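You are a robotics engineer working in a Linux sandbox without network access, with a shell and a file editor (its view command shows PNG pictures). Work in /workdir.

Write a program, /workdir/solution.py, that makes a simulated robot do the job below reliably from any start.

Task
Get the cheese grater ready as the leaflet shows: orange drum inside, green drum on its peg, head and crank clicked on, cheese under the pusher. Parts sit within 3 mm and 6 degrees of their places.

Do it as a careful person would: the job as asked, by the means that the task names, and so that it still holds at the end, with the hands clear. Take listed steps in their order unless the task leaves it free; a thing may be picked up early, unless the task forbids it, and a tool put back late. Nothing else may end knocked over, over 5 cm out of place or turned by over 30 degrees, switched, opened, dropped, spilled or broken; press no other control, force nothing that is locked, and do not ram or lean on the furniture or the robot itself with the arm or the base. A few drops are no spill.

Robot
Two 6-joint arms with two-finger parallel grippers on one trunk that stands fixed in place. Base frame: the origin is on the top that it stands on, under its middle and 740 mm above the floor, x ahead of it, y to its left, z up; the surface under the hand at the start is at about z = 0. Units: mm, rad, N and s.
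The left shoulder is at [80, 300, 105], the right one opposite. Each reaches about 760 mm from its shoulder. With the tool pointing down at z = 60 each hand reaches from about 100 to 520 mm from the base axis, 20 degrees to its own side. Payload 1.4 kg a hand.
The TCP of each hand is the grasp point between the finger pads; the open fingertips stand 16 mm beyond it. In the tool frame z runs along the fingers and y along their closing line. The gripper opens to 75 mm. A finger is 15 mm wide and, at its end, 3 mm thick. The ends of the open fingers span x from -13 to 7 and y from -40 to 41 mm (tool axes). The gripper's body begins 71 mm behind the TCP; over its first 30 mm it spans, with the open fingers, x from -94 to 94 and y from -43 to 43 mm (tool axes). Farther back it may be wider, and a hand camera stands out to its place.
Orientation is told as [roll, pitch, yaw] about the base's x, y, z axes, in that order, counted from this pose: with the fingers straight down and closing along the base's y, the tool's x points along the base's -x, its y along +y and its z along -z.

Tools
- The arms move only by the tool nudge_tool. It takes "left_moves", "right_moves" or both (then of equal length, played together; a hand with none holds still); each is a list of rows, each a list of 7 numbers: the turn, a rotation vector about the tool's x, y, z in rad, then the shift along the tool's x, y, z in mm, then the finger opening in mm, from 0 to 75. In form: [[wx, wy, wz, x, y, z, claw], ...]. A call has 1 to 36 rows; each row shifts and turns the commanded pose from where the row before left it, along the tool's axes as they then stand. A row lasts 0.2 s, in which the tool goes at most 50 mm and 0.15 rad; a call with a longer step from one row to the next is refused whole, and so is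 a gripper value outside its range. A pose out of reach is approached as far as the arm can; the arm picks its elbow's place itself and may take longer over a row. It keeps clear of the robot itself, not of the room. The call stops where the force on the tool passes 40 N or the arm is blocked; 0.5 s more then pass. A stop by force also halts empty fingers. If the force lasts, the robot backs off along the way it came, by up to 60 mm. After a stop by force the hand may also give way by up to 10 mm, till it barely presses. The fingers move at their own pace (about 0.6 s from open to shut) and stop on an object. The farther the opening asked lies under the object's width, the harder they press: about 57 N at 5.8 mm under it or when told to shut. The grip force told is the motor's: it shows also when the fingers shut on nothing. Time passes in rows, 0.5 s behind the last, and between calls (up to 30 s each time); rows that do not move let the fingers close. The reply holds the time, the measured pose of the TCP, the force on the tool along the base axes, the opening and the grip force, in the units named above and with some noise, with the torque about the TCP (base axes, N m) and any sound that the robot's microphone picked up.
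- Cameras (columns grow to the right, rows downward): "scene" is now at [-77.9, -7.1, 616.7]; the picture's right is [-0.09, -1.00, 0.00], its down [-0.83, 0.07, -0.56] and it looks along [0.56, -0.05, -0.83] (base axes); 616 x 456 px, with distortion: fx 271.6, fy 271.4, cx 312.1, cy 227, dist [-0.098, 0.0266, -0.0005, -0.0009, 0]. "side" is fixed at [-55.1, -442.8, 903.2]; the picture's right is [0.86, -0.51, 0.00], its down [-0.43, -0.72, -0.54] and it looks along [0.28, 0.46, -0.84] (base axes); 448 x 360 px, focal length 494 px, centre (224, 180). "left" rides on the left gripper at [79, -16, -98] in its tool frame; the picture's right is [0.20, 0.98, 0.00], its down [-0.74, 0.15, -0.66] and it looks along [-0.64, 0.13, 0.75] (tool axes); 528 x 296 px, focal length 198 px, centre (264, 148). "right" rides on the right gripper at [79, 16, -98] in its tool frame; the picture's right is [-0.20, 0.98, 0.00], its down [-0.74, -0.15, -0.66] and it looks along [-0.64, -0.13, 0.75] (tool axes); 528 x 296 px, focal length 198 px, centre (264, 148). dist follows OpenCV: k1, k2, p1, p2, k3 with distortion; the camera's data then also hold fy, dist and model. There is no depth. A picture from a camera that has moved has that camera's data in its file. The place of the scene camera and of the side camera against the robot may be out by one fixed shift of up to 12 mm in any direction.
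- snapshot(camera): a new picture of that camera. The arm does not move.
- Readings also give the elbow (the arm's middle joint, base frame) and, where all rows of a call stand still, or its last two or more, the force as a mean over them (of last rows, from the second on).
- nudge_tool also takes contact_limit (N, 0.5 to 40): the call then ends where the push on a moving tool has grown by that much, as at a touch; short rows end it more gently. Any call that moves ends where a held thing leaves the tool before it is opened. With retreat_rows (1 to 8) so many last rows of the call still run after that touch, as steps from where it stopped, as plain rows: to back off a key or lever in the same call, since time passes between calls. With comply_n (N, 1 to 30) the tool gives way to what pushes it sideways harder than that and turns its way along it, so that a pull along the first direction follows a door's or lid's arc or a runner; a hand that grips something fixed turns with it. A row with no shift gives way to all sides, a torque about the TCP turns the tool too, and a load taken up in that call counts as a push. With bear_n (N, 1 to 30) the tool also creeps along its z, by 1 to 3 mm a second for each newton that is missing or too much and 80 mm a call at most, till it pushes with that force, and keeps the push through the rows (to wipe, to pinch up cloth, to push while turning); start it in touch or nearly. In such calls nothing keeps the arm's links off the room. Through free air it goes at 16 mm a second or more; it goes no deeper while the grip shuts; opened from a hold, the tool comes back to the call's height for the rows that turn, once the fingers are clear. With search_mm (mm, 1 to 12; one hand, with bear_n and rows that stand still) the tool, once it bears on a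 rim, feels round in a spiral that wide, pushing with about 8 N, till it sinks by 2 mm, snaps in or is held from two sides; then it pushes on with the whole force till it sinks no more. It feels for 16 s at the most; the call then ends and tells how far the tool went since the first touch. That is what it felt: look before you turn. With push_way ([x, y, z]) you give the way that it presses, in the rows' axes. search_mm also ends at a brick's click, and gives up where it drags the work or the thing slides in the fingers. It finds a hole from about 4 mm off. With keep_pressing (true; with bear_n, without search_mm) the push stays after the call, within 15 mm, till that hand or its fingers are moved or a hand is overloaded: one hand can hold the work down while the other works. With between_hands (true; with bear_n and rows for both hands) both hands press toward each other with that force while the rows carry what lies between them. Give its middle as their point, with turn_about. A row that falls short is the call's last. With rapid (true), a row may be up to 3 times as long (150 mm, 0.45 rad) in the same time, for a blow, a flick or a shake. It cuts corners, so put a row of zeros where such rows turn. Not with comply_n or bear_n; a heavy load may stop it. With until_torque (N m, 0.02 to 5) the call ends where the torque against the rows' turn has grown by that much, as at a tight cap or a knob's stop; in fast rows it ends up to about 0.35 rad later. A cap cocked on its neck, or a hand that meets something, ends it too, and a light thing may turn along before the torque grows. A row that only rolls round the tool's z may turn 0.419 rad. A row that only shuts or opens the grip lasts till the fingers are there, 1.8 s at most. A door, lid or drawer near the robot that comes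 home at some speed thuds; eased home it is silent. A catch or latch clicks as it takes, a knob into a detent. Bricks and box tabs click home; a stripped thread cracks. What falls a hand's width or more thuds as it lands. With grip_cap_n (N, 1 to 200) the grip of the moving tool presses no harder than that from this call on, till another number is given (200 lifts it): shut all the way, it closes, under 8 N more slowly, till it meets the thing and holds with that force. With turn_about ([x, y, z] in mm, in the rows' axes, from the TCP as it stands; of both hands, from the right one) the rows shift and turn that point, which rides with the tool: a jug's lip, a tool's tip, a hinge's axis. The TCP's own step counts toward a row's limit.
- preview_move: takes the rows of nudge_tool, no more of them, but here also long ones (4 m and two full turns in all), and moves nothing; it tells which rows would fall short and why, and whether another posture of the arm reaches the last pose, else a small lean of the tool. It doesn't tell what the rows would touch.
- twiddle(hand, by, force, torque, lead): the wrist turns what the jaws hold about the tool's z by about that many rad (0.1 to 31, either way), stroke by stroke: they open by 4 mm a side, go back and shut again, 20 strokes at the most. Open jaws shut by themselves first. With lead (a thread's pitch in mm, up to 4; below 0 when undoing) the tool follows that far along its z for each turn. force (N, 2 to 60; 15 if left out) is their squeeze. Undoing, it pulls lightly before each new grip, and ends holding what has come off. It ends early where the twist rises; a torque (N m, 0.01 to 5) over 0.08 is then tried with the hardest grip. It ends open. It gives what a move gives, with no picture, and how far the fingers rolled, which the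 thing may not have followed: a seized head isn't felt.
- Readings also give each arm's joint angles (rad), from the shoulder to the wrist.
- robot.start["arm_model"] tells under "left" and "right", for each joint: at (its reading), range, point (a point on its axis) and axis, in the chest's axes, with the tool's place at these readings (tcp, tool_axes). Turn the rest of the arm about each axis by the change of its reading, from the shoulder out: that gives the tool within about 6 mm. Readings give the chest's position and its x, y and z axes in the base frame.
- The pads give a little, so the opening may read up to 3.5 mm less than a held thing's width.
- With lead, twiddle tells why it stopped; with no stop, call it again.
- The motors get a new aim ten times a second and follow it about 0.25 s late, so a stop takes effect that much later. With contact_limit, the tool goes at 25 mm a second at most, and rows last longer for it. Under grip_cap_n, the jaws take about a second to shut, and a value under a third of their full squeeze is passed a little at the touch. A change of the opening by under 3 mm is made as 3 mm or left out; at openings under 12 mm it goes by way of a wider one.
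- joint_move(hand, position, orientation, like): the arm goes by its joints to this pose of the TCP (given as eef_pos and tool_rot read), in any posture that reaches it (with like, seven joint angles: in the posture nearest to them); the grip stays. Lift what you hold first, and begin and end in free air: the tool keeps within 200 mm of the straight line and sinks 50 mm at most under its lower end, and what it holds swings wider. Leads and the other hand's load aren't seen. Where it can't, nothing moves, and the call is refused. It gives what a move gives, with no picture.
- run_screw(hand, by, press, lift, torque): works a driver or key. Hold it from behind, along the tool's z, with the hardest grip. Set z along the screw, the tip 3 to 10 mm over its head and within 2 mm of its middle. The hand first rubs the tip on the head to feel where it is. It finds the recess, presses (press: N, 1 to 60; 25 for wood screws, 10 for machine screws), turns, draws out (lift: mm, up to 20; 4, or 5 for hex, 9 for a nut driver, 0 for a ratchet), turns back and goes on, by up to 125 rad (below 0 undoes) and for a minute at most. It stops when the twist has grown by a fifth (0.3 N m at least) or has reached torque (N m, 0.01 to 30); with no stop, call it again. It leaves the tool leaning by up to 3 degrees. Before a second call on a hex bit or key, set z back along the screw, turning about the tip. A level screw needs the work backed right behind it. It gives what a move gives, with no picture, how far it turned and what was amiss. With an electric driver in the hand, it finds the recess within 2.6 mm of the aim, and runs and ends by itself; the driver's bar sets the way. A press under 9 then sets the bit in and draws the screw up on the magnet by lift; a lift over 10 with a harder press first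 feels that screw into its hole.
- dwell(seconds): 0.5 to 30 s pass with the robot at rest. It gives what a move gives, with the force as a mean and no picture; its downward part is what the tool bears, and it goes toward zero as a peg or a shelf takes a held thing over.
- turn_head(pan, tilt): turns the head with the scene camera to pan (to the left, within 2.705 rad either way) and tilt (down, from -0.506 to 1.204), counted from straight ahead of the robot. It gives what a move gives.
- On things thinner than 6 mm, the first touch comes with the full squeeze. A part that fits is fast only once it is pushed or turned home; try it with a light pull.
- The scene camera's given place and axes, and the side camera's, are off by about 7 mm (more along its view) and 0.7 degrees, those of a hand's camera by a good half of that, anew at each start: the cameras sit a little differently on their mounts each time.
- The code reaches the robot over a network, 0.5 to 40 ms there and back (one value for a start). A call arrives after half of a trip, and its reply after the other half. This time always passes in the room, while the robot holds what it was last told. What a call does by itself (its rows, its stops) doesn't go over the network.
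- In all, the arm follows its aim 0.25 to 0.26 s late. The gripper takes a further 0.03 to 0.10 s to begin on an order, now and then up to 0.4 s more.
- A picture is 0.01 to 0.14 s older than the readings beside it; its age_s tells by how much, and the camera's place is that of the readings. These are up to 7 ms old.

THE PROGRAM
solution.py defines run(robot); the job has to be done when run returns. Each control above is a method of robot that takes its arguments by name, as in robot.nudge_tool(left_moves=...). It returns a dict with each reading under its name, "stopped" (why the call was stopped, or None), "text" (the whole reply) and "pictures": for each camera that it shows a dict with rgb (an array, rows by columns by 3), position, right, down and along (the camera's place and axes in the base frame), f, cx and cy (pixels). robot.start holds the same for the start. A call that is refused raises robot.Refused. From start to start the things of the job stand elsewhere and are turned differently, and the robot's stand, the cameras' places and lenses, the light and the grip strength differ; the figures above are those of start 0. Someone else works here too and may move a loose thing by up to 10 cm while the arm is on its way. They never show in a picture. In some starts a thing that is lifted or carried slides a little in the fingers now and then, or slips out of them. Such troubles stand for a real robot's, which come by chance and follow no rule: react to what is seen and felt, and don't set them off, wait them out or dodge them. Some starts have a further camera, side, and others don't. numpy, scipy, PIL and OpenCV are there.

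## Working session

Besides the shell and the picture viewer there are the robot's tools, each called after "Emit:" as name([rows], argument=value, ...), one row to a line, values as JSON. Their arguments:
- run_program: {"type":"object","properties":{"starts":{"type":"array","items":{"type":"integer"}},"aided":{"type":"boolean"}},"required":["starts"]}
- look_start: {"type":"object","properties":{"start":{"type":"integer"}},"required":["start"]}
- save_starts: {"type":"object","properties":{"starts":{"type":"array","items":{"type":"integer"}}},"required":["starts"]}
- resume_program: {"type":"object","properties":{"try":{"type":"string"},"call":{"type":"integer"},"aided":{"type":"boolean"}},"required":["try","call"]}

Start 0 reads:
clock: 0.0
left_eef_pos: [399.0, 294.5, 125.6]
left_tool_rot: [-0.01, 0.005, 0.002]
left_ft_force: [-0.1, 0.4, 0.0]
left_ft_torque: [-0.01, -0.02, -0.01]
left_grip_width: 75.0
left_finger_force: 0.1
left_joint angles: [0.009, 0.442, 0.0, 1.283, 1.422, 1.56, 0.01]
left_elbow: [193.3, 299.0, 344.1]
right_eef_pos: [397.5, -295.1, 126.1]
right_tool_rot: [0.009, 0.011, -0.005]
right_ft_force: [-0.7, 0.1, 0.2]
right_ft_torque: [-0.01, 0.0, -0.01]
right_grip_width: 75.0
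right_finger_force: 0.1
right_joint angles: [0.007, 0.442, 0.0, 1.281, 1.429, 1.562, 0.014]
right_elbow: [193.0, -299.0, 344.0]
chest position: [-0.1, 0.1, 104.9]
chest axes: [[1.0, 0.0, 0.0], [0.0, 1.0, 0.0], [0.0, 0.0, 1.0]]
head pan, tilt: [-0.087, 0.977]
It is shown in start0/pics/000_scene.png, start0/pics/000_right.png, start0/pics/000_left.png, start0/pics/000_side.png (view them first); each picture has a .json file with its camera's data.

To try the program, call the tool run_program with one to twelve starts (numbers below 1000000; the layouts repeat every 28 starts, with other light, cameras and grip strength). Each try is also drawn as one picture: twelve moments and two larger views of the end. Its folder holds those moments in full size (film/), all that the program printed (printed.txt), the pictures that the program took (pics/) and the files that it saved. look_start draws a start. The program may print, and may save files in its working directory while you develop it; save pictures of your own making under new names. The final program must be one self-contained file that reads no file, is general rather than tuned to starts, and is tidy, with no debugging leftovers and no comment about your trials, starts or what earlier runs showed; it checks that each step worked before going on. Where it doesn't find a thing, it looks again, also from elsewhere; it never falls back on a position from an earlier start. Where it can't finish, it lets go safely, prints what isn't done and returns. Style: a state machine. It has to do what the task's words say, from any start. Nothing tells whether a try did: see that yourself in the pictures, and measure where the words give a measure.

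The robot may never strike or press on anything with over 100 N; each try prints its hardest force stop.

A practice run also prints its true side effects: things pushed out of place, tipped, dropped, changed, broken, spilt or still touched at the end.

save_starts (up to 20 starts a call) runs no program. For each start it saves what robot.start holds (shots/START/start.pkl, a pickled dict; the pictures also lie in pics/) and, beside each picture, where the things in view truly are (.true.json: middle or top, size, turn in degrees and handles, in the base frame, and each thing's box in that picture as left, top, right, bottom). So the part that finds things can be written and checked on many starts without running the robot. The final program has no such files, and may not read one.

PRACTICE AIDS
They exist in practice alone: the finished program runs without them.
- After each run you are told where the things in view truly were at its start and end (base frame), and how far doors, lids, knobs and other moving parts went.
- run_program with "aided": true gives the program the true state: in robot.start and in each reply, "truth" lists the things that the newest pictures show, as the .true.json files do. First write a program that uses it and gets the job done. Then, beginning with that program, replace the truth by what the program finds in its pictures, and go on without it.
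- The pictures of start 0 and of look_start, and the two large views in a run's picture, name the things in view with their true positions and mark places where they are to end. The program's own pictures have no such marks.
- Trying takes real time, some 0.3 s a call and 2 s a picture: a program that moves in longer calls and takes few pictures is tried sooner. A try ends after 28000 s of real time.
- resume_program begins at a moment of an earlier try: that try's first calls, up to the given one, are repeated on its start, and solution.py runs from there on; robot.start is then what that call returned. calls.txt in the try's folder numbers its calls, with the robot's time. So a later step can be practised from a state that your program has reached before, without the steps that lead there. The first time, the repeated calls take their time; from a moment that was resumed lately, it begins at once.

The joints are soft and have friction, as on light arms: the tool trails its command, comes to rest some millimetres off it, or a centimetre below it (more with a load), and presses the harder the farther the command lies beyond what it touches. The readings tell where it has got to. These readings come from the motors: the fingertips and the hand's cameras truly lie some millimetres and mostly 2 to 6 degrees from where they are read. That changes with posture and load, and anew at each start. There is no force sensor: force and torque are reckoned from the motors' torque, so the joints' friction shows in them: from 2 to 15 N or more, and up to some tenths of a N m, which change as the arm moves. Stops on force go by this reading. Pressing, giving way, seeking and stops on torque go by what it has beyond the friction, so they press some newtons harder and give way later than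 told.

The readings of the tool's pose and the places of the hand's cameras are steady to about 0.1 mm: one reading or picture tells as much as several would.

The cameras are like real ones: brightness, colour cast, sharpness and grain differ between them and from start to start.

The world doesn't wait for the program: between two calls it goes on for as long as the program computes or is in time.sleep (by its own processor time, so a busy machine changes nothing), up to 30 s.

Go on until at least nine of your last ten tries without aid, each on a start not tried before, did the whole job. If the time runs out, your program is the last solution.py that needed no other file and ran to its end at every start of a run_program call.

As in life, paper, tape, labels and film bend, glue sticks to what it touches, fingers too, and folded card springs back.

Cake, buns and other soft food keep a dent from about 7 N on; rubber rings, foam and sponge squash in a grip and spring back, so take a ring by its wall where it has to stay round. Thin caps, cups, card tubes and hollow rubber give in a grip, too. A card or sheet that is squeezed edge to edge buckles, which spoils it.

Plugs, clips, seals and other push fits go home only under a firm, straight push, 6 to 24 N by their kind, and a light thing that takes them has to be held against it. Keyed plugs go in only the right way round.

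```bash
cd /workdir && ls -laR . | head -50 && for f in start0/pics/*.json; do echo $f; cat $f; echo; done; nproc; free -g; python3 -c "import cv2, scipy, numpy; print(cv2.__version__, scipy.__version__, numpy.__version__)"; python3 --version; pip list 2>/dev/null
```

```text
.:
total 16
drwxr-xr-x  4 agent agent 4096 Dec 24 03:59 .
drwxr-xr-x 22 root  root  4096 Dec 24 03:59 ..
drwxr-xr-x  2 agent agent 4096 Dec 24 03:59 pics
drwxr-xr-x  3 agent agent 4096 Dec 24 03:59 start0

./pics:
total 8
drwxr-xr-x 2 agent agent 4096 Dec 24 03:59 .
drwxr-xr-x 4 agent agent 4096 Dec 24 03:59 ..

./start0:
total 12
drwxr-xr-x 3 agent agent 4096 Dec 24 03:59 .
drwxr-xr-x 4 agent agent 4096 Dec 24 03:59 ..
drwxr-xr-x 2 agent agent 4096 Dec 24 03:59 pics

./start0/pics:
total 1116
drwxr-xr-x 2 agent agent   4096 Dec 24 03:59 .
drwxr-xr-x 3 agent agent   4096 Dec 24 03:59 ..
-rw-r--r-- 1 agent agent    194 Jan  1  1970 000_left.json
-rw-r--r-- 1 agent agent 231006 Jan  1  1970 000_left.png
-rw-r--r-- 1 agent agent    196 Jan  1  1970 000_right.json
-rw-r--r-- 1 agent agent 219712 Jan  1  1970 000_right.png
-rw-r--r-- 1 agent agent    274 Jan  1  1970 000_scene.json
-rw-r--r-- 1 agent agent 379717 Jan  1  1970 000_scene.png
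-rw-r--r-- 1 agent agent    194 Jan  1  1970 000_side.json
-rw-r--r-- 1 agent agent 278752 Jan  1  1970 000_side.png
start0/pics/000_left.json
{"position": [320.2, 279.4, 224.8], "right": [-0.2041, 0.979, -0.0095], "down": [0.7421, 0.161, 0.6507], "along": [0.6385, 0.1258, -0.7593], "f": 197.5, "cx": 264.0, "cy": 148.0, "age_s": 0.036}
start0/pics/000_right.json
{"position": [321.2, -279.7, 224.5], "right": [0.2091, 0.9778, 0.0067], "down": [0.7452, -0.1638, 0.6465], "along": [0.6332, -0.1302, -0.763], "f": 197.5, "cx": 264.0, "cy": 148.0, "age_s": 0.022}
start0/pics/000_scene.json
{"position": [-77.9, -7.1, 616.7], "right": [-0.0867, -0.9962, 0.0], "down": [-0.8256, 0.0719, -0.5597], "along": [0.5576, -0.0485, -0.8287], "f": 271.6, "cx": 312.1, "cy": 227.0, "fy": 271.4, "dist": [-0.098, 0.0266, -0.0005, -0.0009, 0], "model": "radial", "age_s": 0.041}
start0/pics/000_side.json
{"position": [-55.1, -442.8, 903.2], "right": [0.8584, -0.5129, 0.0], "down": [-0.4327, -0.7242, -0.537], "along": [0.2754, 0.461, -0.8436], "f": 494.5, "cx": 224.0, "cy": 180.0, "age_s": 0.025}
2
               total        used        free      shared  buff/cache   available
Mem:               3           0           3           0           0           3
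Swap:              0           0           0
4.12.0 1.16.1 2.3.5
Python 3.13.15
```

View /workdir/start0/pics/000_scene.png

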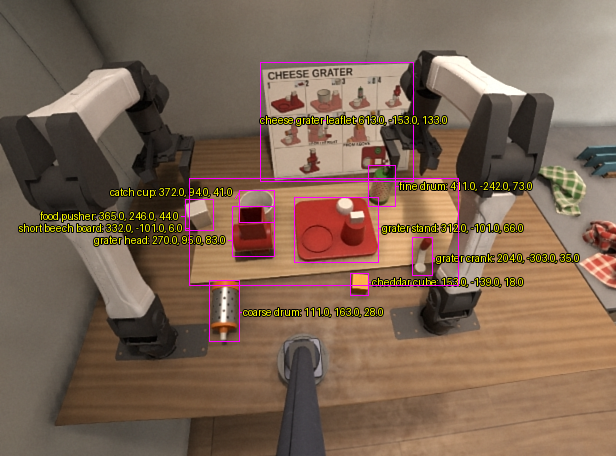

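View /workdir/start0/pics/000_right.png

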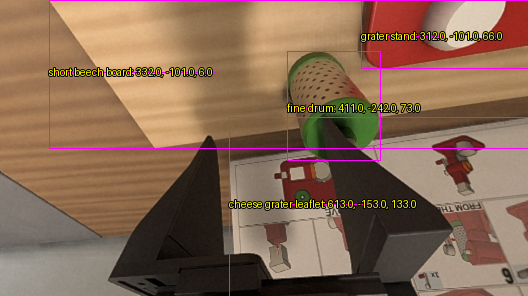

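View /workdir/start0/pics/000_left.png

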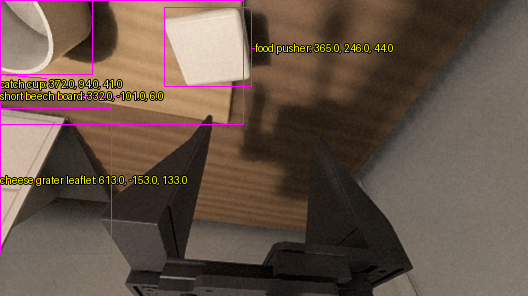

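View /workdir/start0/pics/000_side.png

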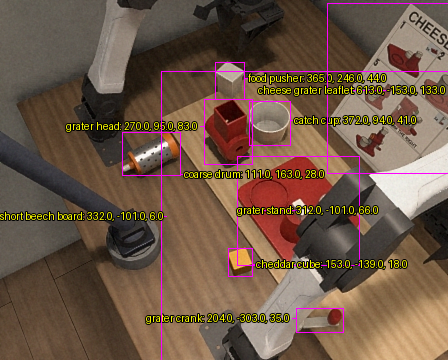

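Emit:
save_starts(starts=[0,1,2,3,4,5,6,7,8,9,10,11,12,13,14,15,16,17,18,19])

```text
shots/0: start.pkl, pics/000_scene.true.json, pics/000_right.true.json, pics/000_left.true.json, pics/000_side.true.json
shots/1: start.pkl, pics/000_scene.true.json, pics/000_right.true.json, pics/000_left.true.json, pics/000_side.true.json
shots/2: start.pkl, pics/000_scene.true.json, pics/000_right.true.json, pics/000_left.true.json, pics/000_side.true.json
shots/3: start.pkl, pics/000_scene.true.json, pics/000_right.true.json, pics/000_left.true.json, pics/000_side.true.json
shots/4: start.pkl, pics/000_scene.true.json, pics/000_right.true.json, pics/000_left.true.json, pics/000_side.true.json
shots/5: start.pkl, pics/000_scene.true.json, pics/000_right.true.json, pics/000_left.true.json, pics/000_side.true.json
shots/6: start.pkl, pics/000_scene.true.json, pics/000_right.true.json, pics/000_left.true.json, pics/000_side.true.json
shots/7: start.pkl, pics/000_scene.true.json, pics/000_right.true.json, pics/000_left.true.json, pics/000_side.true.json
shots/8: start.pkl, pics/000_scene.true.json, pics/000_right.true.json, pics/000_left.true.json, pics/000_side.true.json
shots/9: start.pkl, pics/000_scene.true.json, pics/000_right.true.json, pics/000_left.true.json, pics/000_side.true.json
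shots/10: start.pkl, pics/000_scene.true.json, pics/000_right.true.json, pics/000_left.true.json, pics/000_side.true.json
shots/11: start.pkl, pics/000_scene.true.json, pics/000_right.true.json, pics/000_left.true.json, pics/000_side.true.json
shots/12: start.pkl, pics/000_scene.true.json, pics/000_right.true.json, pics/000_left.true.json, pics/000_side.true.json
shots/13: start.pkl, pics/000_scene.true.json, pics/000_right.true.json, pics/000_left.true.json, pics/000_side.true.json
shots/14: start.pkl, pics/000_scene.true.json, pics/000_right.true.json, pics/000_left.true.json, pics/000_side.true.json
shots/15: start.pkl, pics/000_scene.true.json, pics/000_right.true.json, pics/000_left.true.json, pics/000_side.true.json
shots/16: start.pkl, pics/000_scene.true.json, pics/000_right.true.json, pics/000_left.true.json, pics/000_side.true.json
shots/17: start.pkl, pics/000_scene.true.json, pics/000_right.true.json, pics/000_left.true.json, pics/000_side.true.json
shots/18: start.pkl, pics/000_scene.true.json, pics/000_right.true.json, pics/000_left.true.json, pics/000_side.true.json
shots/19: start.pkl, pics/000_scene.true.json, pics/000_right.true.json, pics/000_left.true.json, pics/000_side.true.json
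```

Emit:
save_starts(starts=[20,21,22,23,24,25,26,27])

```text
shots/20: start.pkl, pics/000_scene.true.json, pics/000_right.true.json, pics/000_left.true.json, pics/000_side.true.json
shots/21: start.pkl, pics/000_scene.true.json, pics/000_right.true.json, pics/000_left.true.json, pics/000_side.true.json
shots/22: start.pkl, pics/000_scene.true.json, pics/000_right.true.json, pics/000_left.true.json, pics/000_side.true.json
shots/23: start.pkl, pics/000_scene.true.json, pics/000_right.true.json, pics/000_left.true.json, pics/000_side.true.json
shots/24: start.pkl, pics/000_scene.true.json, pics/000_right.true.json, pics/000_left.true.json, pics/000_side.true.json
shots/25: start.pkl, pics/000_scene.true.json, pics/000_right.true.json, pics/000_left.true.json, pics/000_side.true.json
shots/26: start.pkl, pics/000_scene.true.json, pics/000_right.true.json, pics/000_left.true.json, pics/000_side.true.json
shots/27: start.pkl, pics/000_scene.true.json, pics/000_right.true.json, pics/000_left.true.json, pics/000_side.true.json
```

```bash
cd /workdir && ls -la shots/0 shots/0/pics; cat shots/0/pics/000_scene.true.json; echo; python3 -c "
import pickle
d=pickle.load(open('shots/0/start.pkl','rb'))
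for k,v in d.items():
    if k=='pictures':
        for c,p in v.items(): print(c,{a:(b.shape if hasattr(b,'shape') else b) for a,b in p.items()})
    else: print(k,repr(v))
"; python3 -c "
import pkgutil; print([m.name for m in pkgutil.iter_modules() if 'site-packages' in str(m.module_finder)])"; which gcc g++ cc
```

```text
shots/0:
total 2232
drwxr-xr-x  3 agent agent    4096 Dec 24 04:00 .
drwxr-xr-x 30 agent agent    4096 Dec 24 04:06 ..
drwxr-xr-x  2 agent agent    4096 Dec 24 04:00 pics
-rw-r--r--  1 agent agent 2269453 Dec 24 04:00 start.pkl

shots/0/pics:
total 1152
drwxr-xr-x 2 agent agent   4096 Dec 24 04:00 .
drwxr-xr-x 3 agent agent   4096 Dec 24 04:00 ..
-rw-r--r-- 1 agent agent    194 Jan  1  1970 000_left.json
-rw-r--r-- 1 agent agent 242384 Jan  1  1970 000_left.png
-rw-r--r-- 1 agent agent   1543 Jan  1  1970 000_left.true.json
-rw-r--r-- 1 agent agent    196 Jan  1  1970 000_right.json
-rw-r--r-- 1 agent agent 225158 Jan  1  1970 000_right.png
-rw-r--r-- 1 agent agent   1551 Jan  1  1970 000_right.true.json
-rw-r--r-- 1 agent agent    274 Jan  1  1970 000_scene.json
-rw-r--r-- 1 agent agent 383665 Jan  1  1970 000_scene.png
-rw-r--r-- 1 agent agent   1731 Jan  1  1970 000_scene.true.json
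-rw-r--r-- 1 agent agent    194 Jan  1  1970 000_side.json
-rw-r--r-- 1 agent agent 280637 Jan  1  1970 000_side.png
-rw-r--r-- 1 agent agent   1697 Jan  1  1970 000_side.true.json
{"time_s": 0.0, "things": [{"name": "grater stand", "centre": [312.0, -101.0, 66.0], "size": [200.0, 180.0, 108.0], "yaw": -89.0, "tilt": 0, "foot_top_z": [12.0, 120.0], "box": [294, 197, 378, 262]}, {"name": "catch cup", "centre": [372.0, 94.0, 41.0], "size": [88.0, 86.0, 58.0], "yaw": -171.0, "tilt": 0, "foot_top_z": [12.0, 70.0], "box": [239, 190, 274, 222]}, {"name": "coarse drum", "centre": [111.0, 163.0, 28.0], "size": [58.0, 58.0, 121.0], "yaw": -92.0, "tilt": 91, "foot_top_z": [-12.0, 67.0], "box": [209, 280, 239, 341]}, {"name": "fine drum", "centre": [411.0, -242.0, 73.0], "size": [58.0, 58.0, 121.0], "yaw": -91.0, "tilt": 0, "foot_top_z": [12.0, 133.0], "box": [368, 165, 395, 206]}, {"name": "cheddar cube", "centre": [153.0, -139.0, 18.0], "size": [36.0, 36.0, 36.0], "yaw": -12.0, "tilt": 90, "foot_top_z": [0.0, 36.0], "box": [350, 273, 368, 295]}, {"name": "food pusher", "centre": [365.0, 246.0, 44.0], "size": [52.0, 46.0, 64.0], "yaw": 110.0, "tilt": 0, "foot_top_z": [12.0, 76.0], "box": [185, 199, 213, 230]}, {"name": "grater head", "centre": [270.0, 95.0, 83.0], "size": [86.0, 64.0, 141.0], "yaw": -89.0, "tilt": 0, "foot_top_z": [12.0, 153.0], "box": [232, 206, 274, 256]}, {"name": "grater crank", "centre": [204.0, -303.0, 35.0], "size": [89.0, 26.0, 46.0], "yaw": -27.0, "tilt": 0, "foot_top_z": [12.0, 58.0], "box": [412, 237, 432, 275]}, {"name": "short beech board", "centre": [332.0, -101.0, 6.0], "size": [720.0, 280.0, 12.0], "yaw": -89.0, "tilt": 0, "foot_top_z": [0.0, 12.0], "box": [189, 178, 458, 285]}, {"name": "cheese grater leaflet", "centre": [613.0, -153.0, 133.0], "size":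 [420.0, 193.0, 265.0], "yaw": -88.0, "tilt": 0, "foot_top_z": [0.0, 265.0], "box": [260, 62, 413, 181]}]}
stopped None
text 'clock: 0.0\nleft_eef_pos: [399.0, 294.5, 125.6]\nleft_tool_rot: [-0.01, 0.005, 0.002]\nleft_ft_force: [-0.1, 0.4, 0.0]\nleft_ft_torque: [-0.01, -0.02, -0.01]\nleft_grip_width: 75.0\nleft_finger_force: 0.1\nleft_joint angles: [0.009, 0.442, 0.0, 1.283, 1.422, 1.56, 0.01]\nleft_elbow: [193.3, 299.0, 344.1]\nright_eef_pos: [397.5, -295.1, 126.1]\nright_tool_rot: [0.009, 0.011, -0.005]\nright_ft_force: [-0.7, 0.1, 0.2]\nright_ft_torque: [-0.01, 0.0, -0.01]\nright_grip_width: 75.0\nright_finger_force: 0.1\nright_joint angles: [0.007, 0.442, 0.0, 1.281, 1.429, 1.562, 0.014]\nright_elbow: [193.0, -299.0, 344.0]\nchest position: [-0.1, 0.1, 104.9]\nchest axes: [[1.0, 0.0, 0.0], [0.0, 1.0, 0.0], [0.0, 0.0, 1.0]]\nhead pan, tilt: [-0.087, 0.977]'
clock 0.0
left_eef_pos [399.0, 294.5, 125.6]
left_tool_rot [-0.01, 0.005, 0.002]
left_ft_force [-0.1, 0.4, 0.0]
left_ft_torque [-0.01, -0.02, -0.01]
left_grip_width 75.0
left_finger_force 0.1
left_joint angles [0.009, 0.442, 0.0, 1.283, 1.422, 1.56, 0.01]
left_elbow [193.3, 299.0, 344.1]
right_eef_pos [397.5, -295.1, 126.1]
right_tool_rot [0.009, 0.011, -0.005]
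right_ft_force [-0.7, 0.1, 0.2]
right_ft_torque [-0.01, 0.0, -0.01]
right_grip_width 75.0
right_finger_force 0.1
right_joint angles [0.007, 0.442, 0.0, 1.281, 1.429, 1.562, 0.014]
right_elbow [193.0, -299.0, 344.0]
chest position [-0.1, 0.1, 104.9]
chest axes [[1.0, 0.0, 0.0], [0.0, 1.0, 0.0], [0.0, 0.0, 1.0]]
head pan, tilt [-0.087, 0.977]
scene {'position': (3,), 'right': (3,), 'down': (3,), 'along': (3,), 'f': 271.6, 'cx': 312.1, 'cy': 227.0, 'fy': 271.4, 'dist': (5,), 'model': 'radial', 'age_s': 0.041, 'rgb': (456, 616, 3)}
right {'position': (3,), 'right': (3,), 'down': (3,), 'along': (3,), 'f': 197.5, 'cx': 264.0, 'cy': 148.0, 'age_s': 0.022, 'rgb': (296, 528, 3)}
left {'position': (3,), 'right': (3,), 'down': (3,), 'along': (3,), 'f': 197.5, 'cx': 264.0, 'cy': 148.0, 'age_s': 0.036, 'rgb': (296, 528, 3)}
side {'position': (3,), 'right': (3,), 'down': (3,), 'along': (3,), 'f': 494.5, 'cx': 224.0, 'cy': 180.0, 'age_s': 0.025, 'rgb': (360, 448, 3)}
arm_model {'left': {'at': [0.00925, 0.44157, 0.0, 1.28264, 1.42297, 1.55963, 0.01065], 'range': [[-2.58309, 3.01942], [-1.53589, 2.05949], [0.0, 0.0], [0.03491, 3.05433], [-1.53589, 1.53589], [0.03491, 3.10669], [-2.05949, 2.05949]], 'point': [[60.0, 300.0, -40.9], [80.0, 299.8, 0.0], [80.0, 299.8, 0.0], [192.8, 298.7, 238.7], [444.1, 296.4, 260.6], [483.2, 296.1, 186.4], [443.5, 296.0, 151.3]], 'axis': [[0.0, 0.0, -1.0], [0.0093, 1.0, 0.0], [0.0, 0.0, 0.0], [0.0093, 1.0, 0.0], [0.0093, 1.0, 0.0], [0.9999, -0.0093, -0.0054], [0.0055, 0.011, 0.9999]], 'slides': [False, False, False, False, False, False, False], 'tcp': [398.8, 294.5, 20.6], 'tool_axes': [[-1.0, -0.0014, 0.0056], [-0.0014, 0.9999, -0.011], [-0.0055, -0.011, -0.9999]]}, 'right': {'at': [0.00785, 0.44209, 0.0, 1.28055, 1.43012, 1.56172, 0.01379], 'range': [[-2.58309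, 3.01942], [-1.53589, 2.05949], [0.0, 0.0], [0.03491, 3.05433], [-1.53589, 1.53589], [0.03491, 3.10669], [-2.05949, 2.05949]], 'point': [[60.0, -300.0, -40.9], [80.0, -299.8, 0.0], [80.0, -299.8, 0.0], [192.9, -298.9, 238.7], [444.2, -297.0, 260.9], [482.9, -296.7, 186.5], [443.0, -296.7, 151.6]], 'axis': [[0.0, 0.0, 1.0], [-0.0078, 1.0, 0.0], [0.0, 0.0, 0.0], [-0.0078, 1.0, 0.0], [-0.0078, 1.0, 0.0], [-0.9999, -0.0078, 0.011], [-0.0111, 0.009, -0.9999]], 'slides': [False, False, False, False, False, False, False], 'tcp': [397.5, -295.2, 21.1], 'tool_axes': [[-0.9999, 0.006, 0.0111], [0.0061, 0.9999, 0.0089], [-0.0111, 0.009, -0.9999]]}}
['OpenGL', 'PIL', 'absl', 'etils', 'fsspec', 'glfw', 'importlib_resources', 'mujoco', 'numpy', 'scipy', 'typing_extensions', 'zipp']which: no gcc in (/usr/local/sbin:/usr/local/bin:/usr/sbin:/usr/bin:/sbin:/bin)
which: no g++ in (/usr/local/sbin:/usr/local/bin:/usr/sbin:/usr/bin:/sbin:/bin)
which: no cc in (/usr/local/sbin:/usr/local/bin:/usr/sbin:/usr/bin:/sbin:/bin)
```

```bash
cd /workdir && mkdir -p dev && cat > dev/layouts.py <<'E'
import json,glob,pickle
from collections import defaultdict
T=defaultdict(list)
for s in range(28):
    th={}
    for f in glob.glob(f'shots/{s}/pics/*.true.json'):
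        for t in json.load(open(f))['things']: th[t['name']]=t
    for n,t in th.items(): T[n].append((s,t))
for n,l in T.items():
    print(n)
    for s,t in l: print('  ',s,t['centre'],t['size'],t['yaw'],t['tilt'],t['foot_top_z'],{k:v for k,v in t.items() if k not in('name','centre','size','yaw','tilt','foot_top_z','box')} or '')
E
python3 dev/layouts.py | sed 's/\.0//g'
python3 -c "
from PIL import Image
for k in range(2):
    W=Image.new('RGB',(4*420,4*330))
    for i in range(14):
        s=k*14+i
        im=Image.open(f'/workdir/shots/{s}/pics/000_scene.png'); print(s,im.size,end=' ')
        W.paste(im.crop((100,40,520,370)),((i%4)*420,(i//4)*330))
    W.save(f'/workdir/dev/all{k}.png')
"
```

```text
grater stand
   0 [312, -101, 66] [200, 180, 108] -89 0 [12, 120] 
   1 [220, 24, 64] [200, 180, 108] 105 2 [6, 123] 
   2 [264, -143, 66] [200, 180, 108] 115 0 [12, 120] 
   3 [213, -110, 64] [200, 180, 108] 13 1 [8, 121] 
   4 [181, -105, 63] [200, 180, 108] 106 6 [-2, 127] 
   5 [206, -83, 64] [200, 180, 108] 0 2 [7, 121] 
   6 [206, -90, 64] [200, 180, 108] 96 3 [5, 122] 
   7 [152, -135, 63] [200, 180, 108] 3 2 [6, 121] 
   8 [223, -158, 66] [200, 180, 108] 91 0 [12, 120] 
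   9 [204, -89, 64] [200, 180, 108] -4 2 [6, 122] 
   10 [230, -100, 66] [200, 180, 108] -121 3 [6, 127] 
   11 [310, -123, 66] [200, 180, 108] 89 0 [12, 120] 
   12 [191, -60, 63] [200, 180, 108] 173 6 [-2, 128] 
   13 [296, -148, 66] [200, 180, 108] -89 0 [12, 120] 
   14 [302, 14, 66] [200, 180, 108] -3 0 [12, 120] 
   15 [197, 2, 63] [200, 180, 108] -5 3 [4, 122] 
   16 [295, -159, 66] [200, 180, 108] 96 0 [12, 120] 
   17 [315, -25, 66] [200, 180, 108] -90 0 [12, 120] 
   18 [277, -169, 66] [200, 180, 108] -90 0 [12, 120] 
   19 [310, -205, 66] [200, 180, 108] -104 0 [12, 120] 
   20 [217, -74, 64] [200, 180, 108] -99 2 [6, 123] 
   21 [259, -15, 66] [200, 180, 108] 121 0 [12, 120] 
   22 [203, 30, 64] [200, 180, 108] -79 3 [4, 123] 
   23 [239, -129, 66] [200, 180, 108] 165 0 [12, 120] 
   24 [236, -193, 66] [200, 180, 108] -178 0 [12, 120] 
   25 [189, -53, 63] [200, 180, 108] -16 3 [3, 124] 
   26 [283, -119, 66] [200, 180, 108] -8 0 [12, 120] 
   27 [333, -180, 66] [200, 180, 108] 20 0 [12, 120] 
catch cup
   0 [372, 94, 41] [88, 86, 58] -171 0 [12, 70] 
   1 [401, 155, 41] [88, 86, 58] 55 0 [12, 70] 
   2 [398, 42, 41] [88, 86, 58] -93 0 [12, 70] 
   3 [390, 63, 41] [88, 86, 58] -91 0 [12, 70] 
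   4 [399, 62, 41] [88, 86, 58] 98 0 [12, 70] 
   5 [383, 127, 41] [88, 86, 58] -89 0 [12, 70] 
   6 [410, -7, 41] [88, 86, 58] -157 0 [12, 70] 
   7 [372, -53, 41] [88, 86, 58] -13 0 [12, 70] 
   8 [353, 28, 41] [88, 86, 58] -92 0 [12, 70] 
   9 [401, 147, 41] [88, 86, 58] -90 0 [12, 70] 
   10 [379, 119, 41] [88, 86, 58] -88 0 [12, 70] 
   11 [405, 65, 41] [88, 86, 58] -90 0 [12, 70] 
   12 [418, 66, 41] [88, 86, 58] -24 0 [12, 70] 
   13 [354, 61, 41] [88, 86, 58] 103 0 [12, 70] 
   14 [405, 165, 41] [88, 86, 58] -90 0 [12, 70] 
   15 [375, 184, 41] [88, 86, 58] -97 0 [12, 70] 
   16 [399, 32, 41] [88, 86, 58] -100 0 [12, 70] 
   17 [399, 151, 41] [88, 86, 58] -45 0 [12, 70] 
   18 [352, 21, 41] [88, 86, 58] 148 0 [12, 70] 
   19 [405, 15, 41] [88, 86, 58] -90 0 [12, 70] 
   20 [398, 181, 41] [88, 86, 58] 78 0 [12, 70] 
   21 [402, 169, 41] [88, 86, 58] -93 0 [12, 70] 
   22 [399, 265, 41] [88, 86, 58] -89 0 [12, 70] 
   23 [351, 60, 41] [88, 86, 58] 75 0 [12, 70] 
   24 [336, 13, 41] [88, 86, 58] 140 0 [12, 70] 
   25 [400, 154, 41] [88, 86, 58] -92 0 [12, 70] 
   26 [404, 67, 41] [88, 86, 58] -92 0 [12, 70] 
   27 [422, 31, 41] [88, 86, 58] 82 0 [12, 70] 
coarse drum
   0 [111, 163, 28] [58, 58, 121] -92 91 [-12, 67] 
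   1 [196, 387, 73] [58, 58, 121] -73 0 [12, 133] 
   2 [209, 187, 73] [58, 58, 121] 77 0 [12, 133] 
   3 [221, 231, 73] [58, 58, 121] 161 0 [12, 133] 
   4 [256, 217, 73] [58, 58, 121] -72 0 [12, 133] 
   5 [199, 221, 73] [58, 58, 121] -74 0 [12, 133] 
   6 [107, 161, 27] [58, 58, 121] -104 91 [-8, 63] 
   7 [158, 209, 73] [58, 58, 121] 91 0 [12, 133] 
   8 [270, 176, 73] [58, 58, 121] 160 0 [12, 133] 
   9 [324, 402, 28] [58, 58, 121] 171 91 [-9, 65] 
   10 [221, 212, 73] [58, 58, 121] -171 0 [12, 133] 
   11 [240, 204, 73] [58, 58, 121] 173 0 [12, 133] 
   12 [222, 372, 73] [58, 58, 121] 162 0 [12, 133] 
   13 [275, 172, 73] [58, 58, 121] 126 0 [12, 133] 
   14 [560, 329, 28] [58, 58, 121] -78 91 [-5, 61] 
   15 [325, 300, 73] [58, 58, 121] 155 0 [12, 133] 
   16 [205, 308, 28] [58, 58, 121] -159 91 [-12, 68] 
   17 [228, 295, 73] [58, 58, 121] 103 0 [12, 133] 
   18 [295, 202, 73] [58, 58, 121] -37 0 [12, 133] 
   19 [299, 164, 73] [58, 58, 121] 100 0 [12, 133] 
   20 [369, 339, 73] [58, 58, 121] -149 0 [12, 133] 
   21 [177, 409, 28] [58, 58, 121] -145 91 [-14, 70] 
   22 [165, 512, 28] [58, 58, 121] 10 91 [-8, 64] 
   23 [242, 214, 73] [58, 58, 121] -56 0 [12, 133] 
   24 [184, 157, 73] [58, 58, 121] 37 0 [12, 133] 
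   25 [552, 293, 28] [58, 58, 121] 94 91 [-10, 66] 
   26 [206, 212, 73] [58, 58, 121] 86 0 [12, 133] 
   27 [314, 43, 73] [58, 58, 121] 73 0 [12, 133] 
fine drum
   0 [411, -242, 73] [58, 58, 121] -91 0 [12, 133] 
   1 [417, 39, 73] [58, 58, 121] 0 0 [12, 133] 
   2 [404, -335, 73] [58, 58, 121] 35 0 [12, 133] 
   3 [353, -297, 73] [58, 58, 121] 94 0 [12, 133] 
   4 [352, -311, 73] [58, 58, 121] 144 0 [12, 133] 
   5 [351, -219, 73] [58, 58, 121] 89 0 [12, 133] 
   6 [360, -187, 73] [58, 58, 121] -90 0 [12, 133] 
   7 [355, -192, 73] [58, 58, 121] 54 0 [12, 133] 
   8 [334, -338, 73] [58, 58, 121] -102 0 [12, 133] 
   9 [373, -205, 73] [58, 58, 121] -26 0 [12, 133] 
   10 [423, -249, 73] [58, 58, 121] 41 0 [12, 133] 
   11 [354, -281, 73] [58, 58, 121] -146 0 [12, 133] 
   12 [442, -139, 73] [58, 58, 121] -10 0 [12, 133] 
   13 [361, -344, 73] [58, 58, 121] -93 0 [12, 133] 
   14 [443, -192, 73] [58, 58, 121] 115 0 [12, 133] 
   15 [441, -74, 73] [58, 58, 121] 24 0 [12, 133] 
   16 [451, -231, 73] [58, 58, 121] 104 0 [12, 133] 
   17 [396, -187, 73] [58, 58, 121] 6 0 [12, 133] 
   18 [449, -280, 73] [58, 58, 121] 85 0 [12, 133] 
   19 [369, -395, 73] [58, 58, 121] -62 0 [12, 133] 
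   20 [407, -177, 73] [58, 58, 121] 161 0 [12, 133] 
   21 [410, -230, 73] [58, 58, 121] -149 0 [12, 133] 
   22 [441, -92, 73] [58, 58, 121] -131 0 [12, 133] 
   23 [421, -116, 73] [58, 58, 121] 104 0 [12, 133] 
   24 [314, -364, 73] [58, 58, 121] -61 0 [12, 133] 
   25 [398, -187, 73] [58, 58, 121] 7 0 [12, 133] 
   26 [366, -280, 73] [58, 58, 121] -8 0 [12, 133] 
   27 [421, -387, 73] [58, 58, 121] 25 0 [12, 133] 
cheddar cube
   0 [153, -139, 18] [36, 36, 36] -12 90 [0, 36] 
   1 [175, -226, 24] [36, 36, 36] -67 26 [0, 48] 
   2 [335, -485, 30] [36, 36, 36] 85 0 [12, 48] 
   3 [217, -353, 30] [36, 36, 36] -90 0 [12, 48] 
   4 [354, -470, 30] [36, 36, 36] 16 0 [12, 48] 
   5 [254, -398, 30] [36, 36, 36] 25 0 [12, 48] 
   6 [340, -359, 30] [36, 36, 36] -12 0 [12, 48] 
   7 [250, -264, 30] [36, 36, 36] 33 0 [12, 48] 
   8 [289, -538, 25] [36, 36, 36] -140 18 [0, 50] 
   9 [413, -322, 30] [36, 36, 36] 63 0 [12, 48] 
   10 [462, -346, 30] [36, 36, 36] 171 0 [12, 48] 
   11 [315, -369, 30] [36, 36, 36] 116 0 [12, 48] 
   12 [406, -269, 30] [36, 36, 36] -151 0 [12, 48] 
   13 [366, -467, 30] [36, 36, 36] 99 0 [12, 48] 
   14 [225, -279, 30] [36, 36, 36] 126 0 [12, 48] 
   15 [206, -170, 30] [36, 36, 36] 160 0 [12, 48] 
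   16 [387, -399, 30] [36, 36, 36] -125 0 [12, 48] 
   17 [434, -300, 30] [36, 36, 36] 165 0 [12, 48] 
   18 [326, -322, 30] [36, 36, 36] 147 0 [12, 48] 
   19 [214, -421, 30] [36, 36, 36] 42 0 [12, 48] 
   20 [176, -233, 25] [36, 36, 36] -44 18 [0, 50] 
   21 [439, -312, 30] [36, 36, 36] -25 0 [12, 48] 
   22 [446, -264, 30] [36, 36, 36] -106 0 [12, 48] 
   23 [453, -385, 30] [36, 36, 36] 86 0 [12, 48] 
   24 [346, -506, 30] [36, 36, 36] -106 0 [12, 48] 
   25 [290, -263, 30] [36, 36, 36] -133 0 [12, 48] 
   26 [250, -417, 30] [36, 36, 36] 134 0 [12, 48] 
   27 [234, -404, 30] [36, 36, 36] 88 0 [12, 48] 
food pusher
   0 [365, 246, 44] [52, 46, 64] 110 0 [12, 76] 
   1 [390, 395, 44] [52, 46, 64] -21 0 [12, 76] 
   2 [135, 46, 21] [52, 46, 64] -83 85 [-4, 47] 
   3 [428, 158, 44] [52, 46, 64] 177 0 [12, 76] 
   4 [435, 225, 44] [52, 46, 64] 169 0 [12, 76] 
   5 [343, 272, 44] [52, 46, 64] 32 0 [12, 76] 
   6 [438, 323, 44] [52, 46, 64] 123 0 [12, 76] 
   7 [246, 46, 44] [52, 46, 64] 3 0 [12, 76] 
   8 [244, 67, 44] [52, 46, 64] -79 0 [12, 76] 
   9 [145, 270, 21] [52, 46, 64] -153 85 [-4, 47] 
   10 [436, 241, 44] [52, 46, 64] -64 0 [12, 76] 
   11 [392, 208, 44] [52, 46, 64] 170 0 [12, 76] 
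   12 [410, 485, 21] [52, 46, 64] 163 85 [-4, 47] 
   13 [416, 279, 21] [52, 46, 64] -3 85 [-4, 47] 
   14 [288, 301, 44] [52, 46, 64] 47 0 [12, 76] 
   15 [427, 268, 44] [52, 46, 64] -177 0 [12, 76] 
   16 [343, 276, 21] [52, 46, 64] 161 85 [-4, 47] 
   17 [139, 144, 24] [52, 46, 64] 42 85 [-4, 53] 
   18 [446, 140, 44] [52, 46, 64] 60 0 [12, 76] 
   19 [396, 141, 44] [52, 46, 64] -130 0 [12, 76] 
   20 [446, 322, 44] [52, 46, 64] 98 0 [12, 76] 
   21 [363, 293, 44] [52, 46, 64] -33 0 [12, 76] 
   22 [192, 263, 44] [52, 46, 64] 120 0 [12, 76] 
   23 [359, 185, 44] [52, 46, 64] -120 0 [12, 76] 
   24 [395, 187, 44] [52, 46, 64] 142 0 [12, 76] 
   25 [222, 329, 44] [52, 46, 64] -152 0 [12, 76] 
   26 [535, 232, 21] [52, 46, 64] -56 85 [-4, 47] 
   27 [304, 223, 21] [52, 46, 64] 24 85 [-4, 47] 
grater head
   0 [270, 95, 83] [86, 64, 141] -89 0 [12, 153] 
   1 [225, 230, 83] [86, 64, 141] -49 0 [12, 153] 
   2 [294, 78, 83] [86, 64, 141] -58 0 [12, 153] 
   3 [234, 84, 83] [86, 64, 141] -14 0 [12, 153] 
   4 [218, 73, 83] [86, 64, 141] -90 0 [12, 153] 
   5 [277, 80, 83] [86, 64, 141] -86 0 [12, 153] 
   6 [288, 119, 83] [86, 64, 141] 150 0 [12, 153] 
   7 [152, 113, 83] [86, 64, 141] 73 0 [12, 153] 
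   8 [537, 148, 43] [86, 64, 141] 116 90 [0, 86] 
   9 [271, 154, 83] [86, 64, 141] -90 0 [12, 153] 
   10 [181, 117, 83] [86, 64, 141] 92 0 [12, 153] 
   11 [253, 51, 83] [86, 64, 141] -123 0 [12, 153] 
   12 [302, 115, 83] [86, 64, 141] 5 0 [12, 153] 
   13 [187, 6, 83] [86, 64, 141] -12 0 [12, 153] 
   14 [275, 172, 83] [86, 64, 141] -90 0 [12, 153] 
   15 [213, 218, 83] [86, 64, 141] -167 0 [12, 153] 
   16 [270, 127, 83] [86, 64, 141] -15 0 [12, 153] 
   17 [275, 172, 83] [86, 64, 141] -90 0 [12, 153] 
   18 [203, 61, 83] [86, 64, 141] 57 0 [12, 153] 
   19 [211, 302, 43] [86, 64, 141] -7 90 [0, 86] 
   20 [102, 128, 34] [86, 64, 141] 87 81 [-9, 77] 
   21 [467, 288, 83] [86, 64, 141] 124 0 [12, 153] 
   22 [464, 401, 83] [86, 64, 141] 79 0 [12, 153] 
   23 [244, 84, 83] [86, 64, 141] 100 0 [12, 153] 
   24 [182, -7, 83] [86, 64, 141] -139 0 [12, 153] 
   25 [250, 200, 83] [86, 64, 141] 45 0 [12, 153] 
   26 [352, 384, 43] [86, 64, 141] 37 90 [0, 86] 
   27 [206, 34, 83] [86, 64, 141] -165 0 [12, 153] 
grater crank
   0 [204, -303, 35] [89, 26, 46] -27 0 [12, 58] 
   1 [453, -266, 35] [89, 26, 46] 79 0 [12, 58] 
   2 [239, -331, 35] [89, 26, 46] 90 0 [12, 58] 
   3 [239, -458, 35] [89, 26, 46] 0 0 [12, 58] 
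   4 [272, -464, 35] [89, 26, 46] -81 0 [12, 58] 
   5 [192, -257, 35] [89, 26, 46] -9 0 [12, 58] 
   6 [269, -330, 35] [89, 26, 46] -61 0 [12, 58] 
   7 [160, -384, 35] [89, 26, 46] 19 0 [12, 58] 
   8 [228, -343, 35] [89, 26, 46] -65 0 [12, 58] 
   9 [257, -363, 35] [89, 26, 46] -118 0 [12, 58] 
   10 [183, -302, 35] [89, 26, 46] 11 0 [12, 58] 
   11 [310, -473, 35] [89, 26, 46] 30 0 [12, 58] 
   12 [243, -220, 35] [89, 26, 46] -178 0 [12, 58] 
   13 [247, -345, 35] [89, 26, 46] -125 0 [12, 58] 
   14 [274, -186, 35] [89, 26, 46] -115 0 [12, 58] 
   15 [424, -364, 35] [89, 26, 46] 56 0 [12, 58] 
   16 [192, -383, 34] [89, 26, 46] -178 15 [0, 68] 
   17 [252, -297, 35] [89, 26, 46] 12 0 [12, 58] 
   18 [251, -359, 35] [89, 26, 46] 50 0 [12, 58] 
   19 [469, -443, 35] [89, 26, 46] 118 0 [12, 58] 
   20 [262, -365, 35] [89, 26, 46] 50 0 [12, 58] 
   21 [336, -317, 35] [89, 26, 46] 31 0 [12, 58] 
   22 [327, -131, 35] [89, 26, 46] -7 0 [12, 58] 
   23 [239, -305, 35] [89, 26, 46] 18 0 [12, 58] 
   24 [286, -529, 35] [89, 26, 46] -104 16 [0, 70] 
   25 [380, -343, 35] [89, 26, 46] -40 0 [12, 58] 
   26 [198, -256, 35] [89, 26, 46] -173 0 [12, 58] 
   27 [222, -326, 35] [89, 26, 46] 0 0 [12, 58] 
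short beech board
   0 [332, -101, 6] [720, 280, 12] -89 0 [0, 12] 
   1 [326, 48, 6] [720, 280, 12] -88 0 [0, 12] 
   2 [319, -145, 6] [720, 280, 12] -93 0 [0, 12] 
   3 [316, -125, 6] [720, 280, 12] -91 0 [0, 12] 
   4 [329, -123, 6] [720, 280, 12] -88 0 [0, 12] 
   5 [317, -64, 6] [720, 280, 12] -89 0 [0, 12] 
   6 [335, -25, 6] [720, 280, 12] -90 0 [0, 12] 
   7 [279, -89, 6] [720, 280, 12] -88 0 [0, 12] 
   8 [277, -159, 6] [720, 280, 12] -92 0 [0, 12] 
   9 [331, -43, 6] [720, 280, 12] -90 0 [0, 12] 
   10 [315, -74, 6] [720, 280, 12] -88 0 [0, 12] 
   11 [335, -125, 6] [720, 280, 12] -90 0 [0, 12] 
   12 [335, 75, 6] [720, 280, 12] -90 0 [0, 12] 
   13 [316, -147, 6] [720, 280, 12] -89 0 [0, 12] 
   14 [335, -25, 6] [720, 280, 12] -90 0 [0, 12] 
   15 [340, -21, 6] [720, 280, 12] -91 0 [0, 12] 
   16 [331, -137, 6] [720, 280, 12] -88 0 [0, 12] 
   17 [335, -25, 6] [720, 280, 12] -90 0 [0, 12] 
   18 [335, -125, 6] [720, 280, 12] -90 0 [0, 12] 
   19 [335, -175, 6] [720, 280, 12] -90 0 [0, 12] 
   20 [330, -18, 6] [720, 280, 12] -89 0 [0, 12] 
   21 [323, -17, 6] [720, 280, 12] -93 0 [0, 12] 
   22 [334, 73, 6] [720, 280, 12] -89 0 [0, 12] 
   23 [327, -114, 6] [720, 280, 12] -90 0 [0, 12] 
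   24 [287, -165, 6] [720, 280, 12] -90 0 [0, 12] 
   25 [324, -34, 6] [720, 280, 12] -92 0 [0, 12] 
   26 [326, -120, 6] [720, 280, 12] -92 0 [0, 12] 
   27 [335, -176, 6] [720, 280, 12] -91 0 [0, 12] 
cheese grater leaflet
   0 [613, -153, 133] [420, 193, 265] -88 0 [0, 265] 
   1 [615, 40, 133] [420, 193, 265] -89 0 [0, 265] 
   2 [596, -154, 133] [420, 193, 265] -90 0 [0, 265] 
   3 [593, -135, 133] [420, 193, 265] -93 0 [0, 265] 
   4 [604, -139, 133] [420, 193, 265] -92 0 [0, 265] 
   5 [602, -88, 133] [420, 193, 265] -87 0 [0, 265] 
   6 [606, -120, 133] [420, 193, 265] -88 0 [0, 265] 
   7 [567, -84, 133] [420, 193, 265] -89 0 [0, 265] 
   8 [547, -178, 133] [420, 193, 265] -91 0 [0, 265] 
   9 [589, 21, 133] [420, 193, 265] -92 0 [0, 265] 
   10 [598, -55, 133] [420, 193, 265] -91 0 [0, 265] 
   11 [611, -77, 133] [420, 193, 265] -88 0 [0, 265] 
   12 [595, 34, 133] [420, 193, 265] -89 0 [0, 265] 
   13 [601, -185, 133] [420, 193, 265] -85 0 [0, 265] 
   14 [619, -20, 133] [420, 193, 265] -91 0 [0, 265] 
   15 [613, -65, 133] [420, 193, 265] -88 0 [0, 265] 
   16 [610, -122, 133] [420, 193, 265] -87 0 [0, 265] 
   17 [612, 99, 133] [420, 193, 265] -89 0 [0, 265] 
   18 [598, -95, 133] [420, 193, 265] -91 0 [0, 265] 
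   20 [616, -29, 133] [420, 193, 265] -92 0 [0, 265] 
   21 [596, -41, 133] [420, 193, 265] -90 0 [0, 265] 
   22 [612, 92, 133] [420, 193, 265] -90 0 [0, 265] 
   23 [604, -177, 133] [420, 193, 265] -88 0 [0, 265] 
   24 [568, -253, 133] [420, 193, 265] -89 0 [0, 265] 
   25 [609, -29, 133] [420, 193, 265] -91 0 [0, 265] 
   26 [615, -120, 133] [420, 193, 265] -91 0 [0, 265] 
   27 [607, -60, 133] [420, 193, 265] -93 0 [0, 265] 
long beech board
   1 [305, 75, -154] [900, 350, 12] -90 0 [-160, -148] 
   11 [305, -125, -154] [900, 350, 12] -90 0 [-160, -148] 
   22 [305, 75, -154] [900, 350, 12] -90 0 [-160, -148] 
   24 [255, -175, -154] [900, 350, 12] -90 0 [-160, -148] 
green napkin
0 (616, 456) 1 (616, 456) 2 (616, 456) 3 (616, 456) 4 (616, 456) 5 (616, 456) 6 (616, 456) 7 (616, 456) 8 (616, 456) 9 (616, 456) 10 (616, 456) 11 (616, 456) 12 (616, 456) 13 (616, 456) 14 (616, 456) 15 (616, 456) 16 (616, 456) 17 (616, 456) 18 (616, 456) 19 (616, 456) 20 (616, 456) 21 (616, 456) 22 (616, 456) 23 (616, 456) 24 (616, 456) 25 (616, 456) 26 (616, 456) 27 (616, 456) Traceback (most recent call last):
  File "/workdir/dev/layouts.py", line 11, in <module>
    for s,t in l: print('  ',s,t['centre'],t['size'],t['yaw'],t['tilt'],t['foot_top_z'],{k:v for k,v in t.items() if k not in('name','centre','size','yaw','tilt','foot_top_z','box')} or '')
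                                           ~^^^^^^^^
KeyError: 'size'
```

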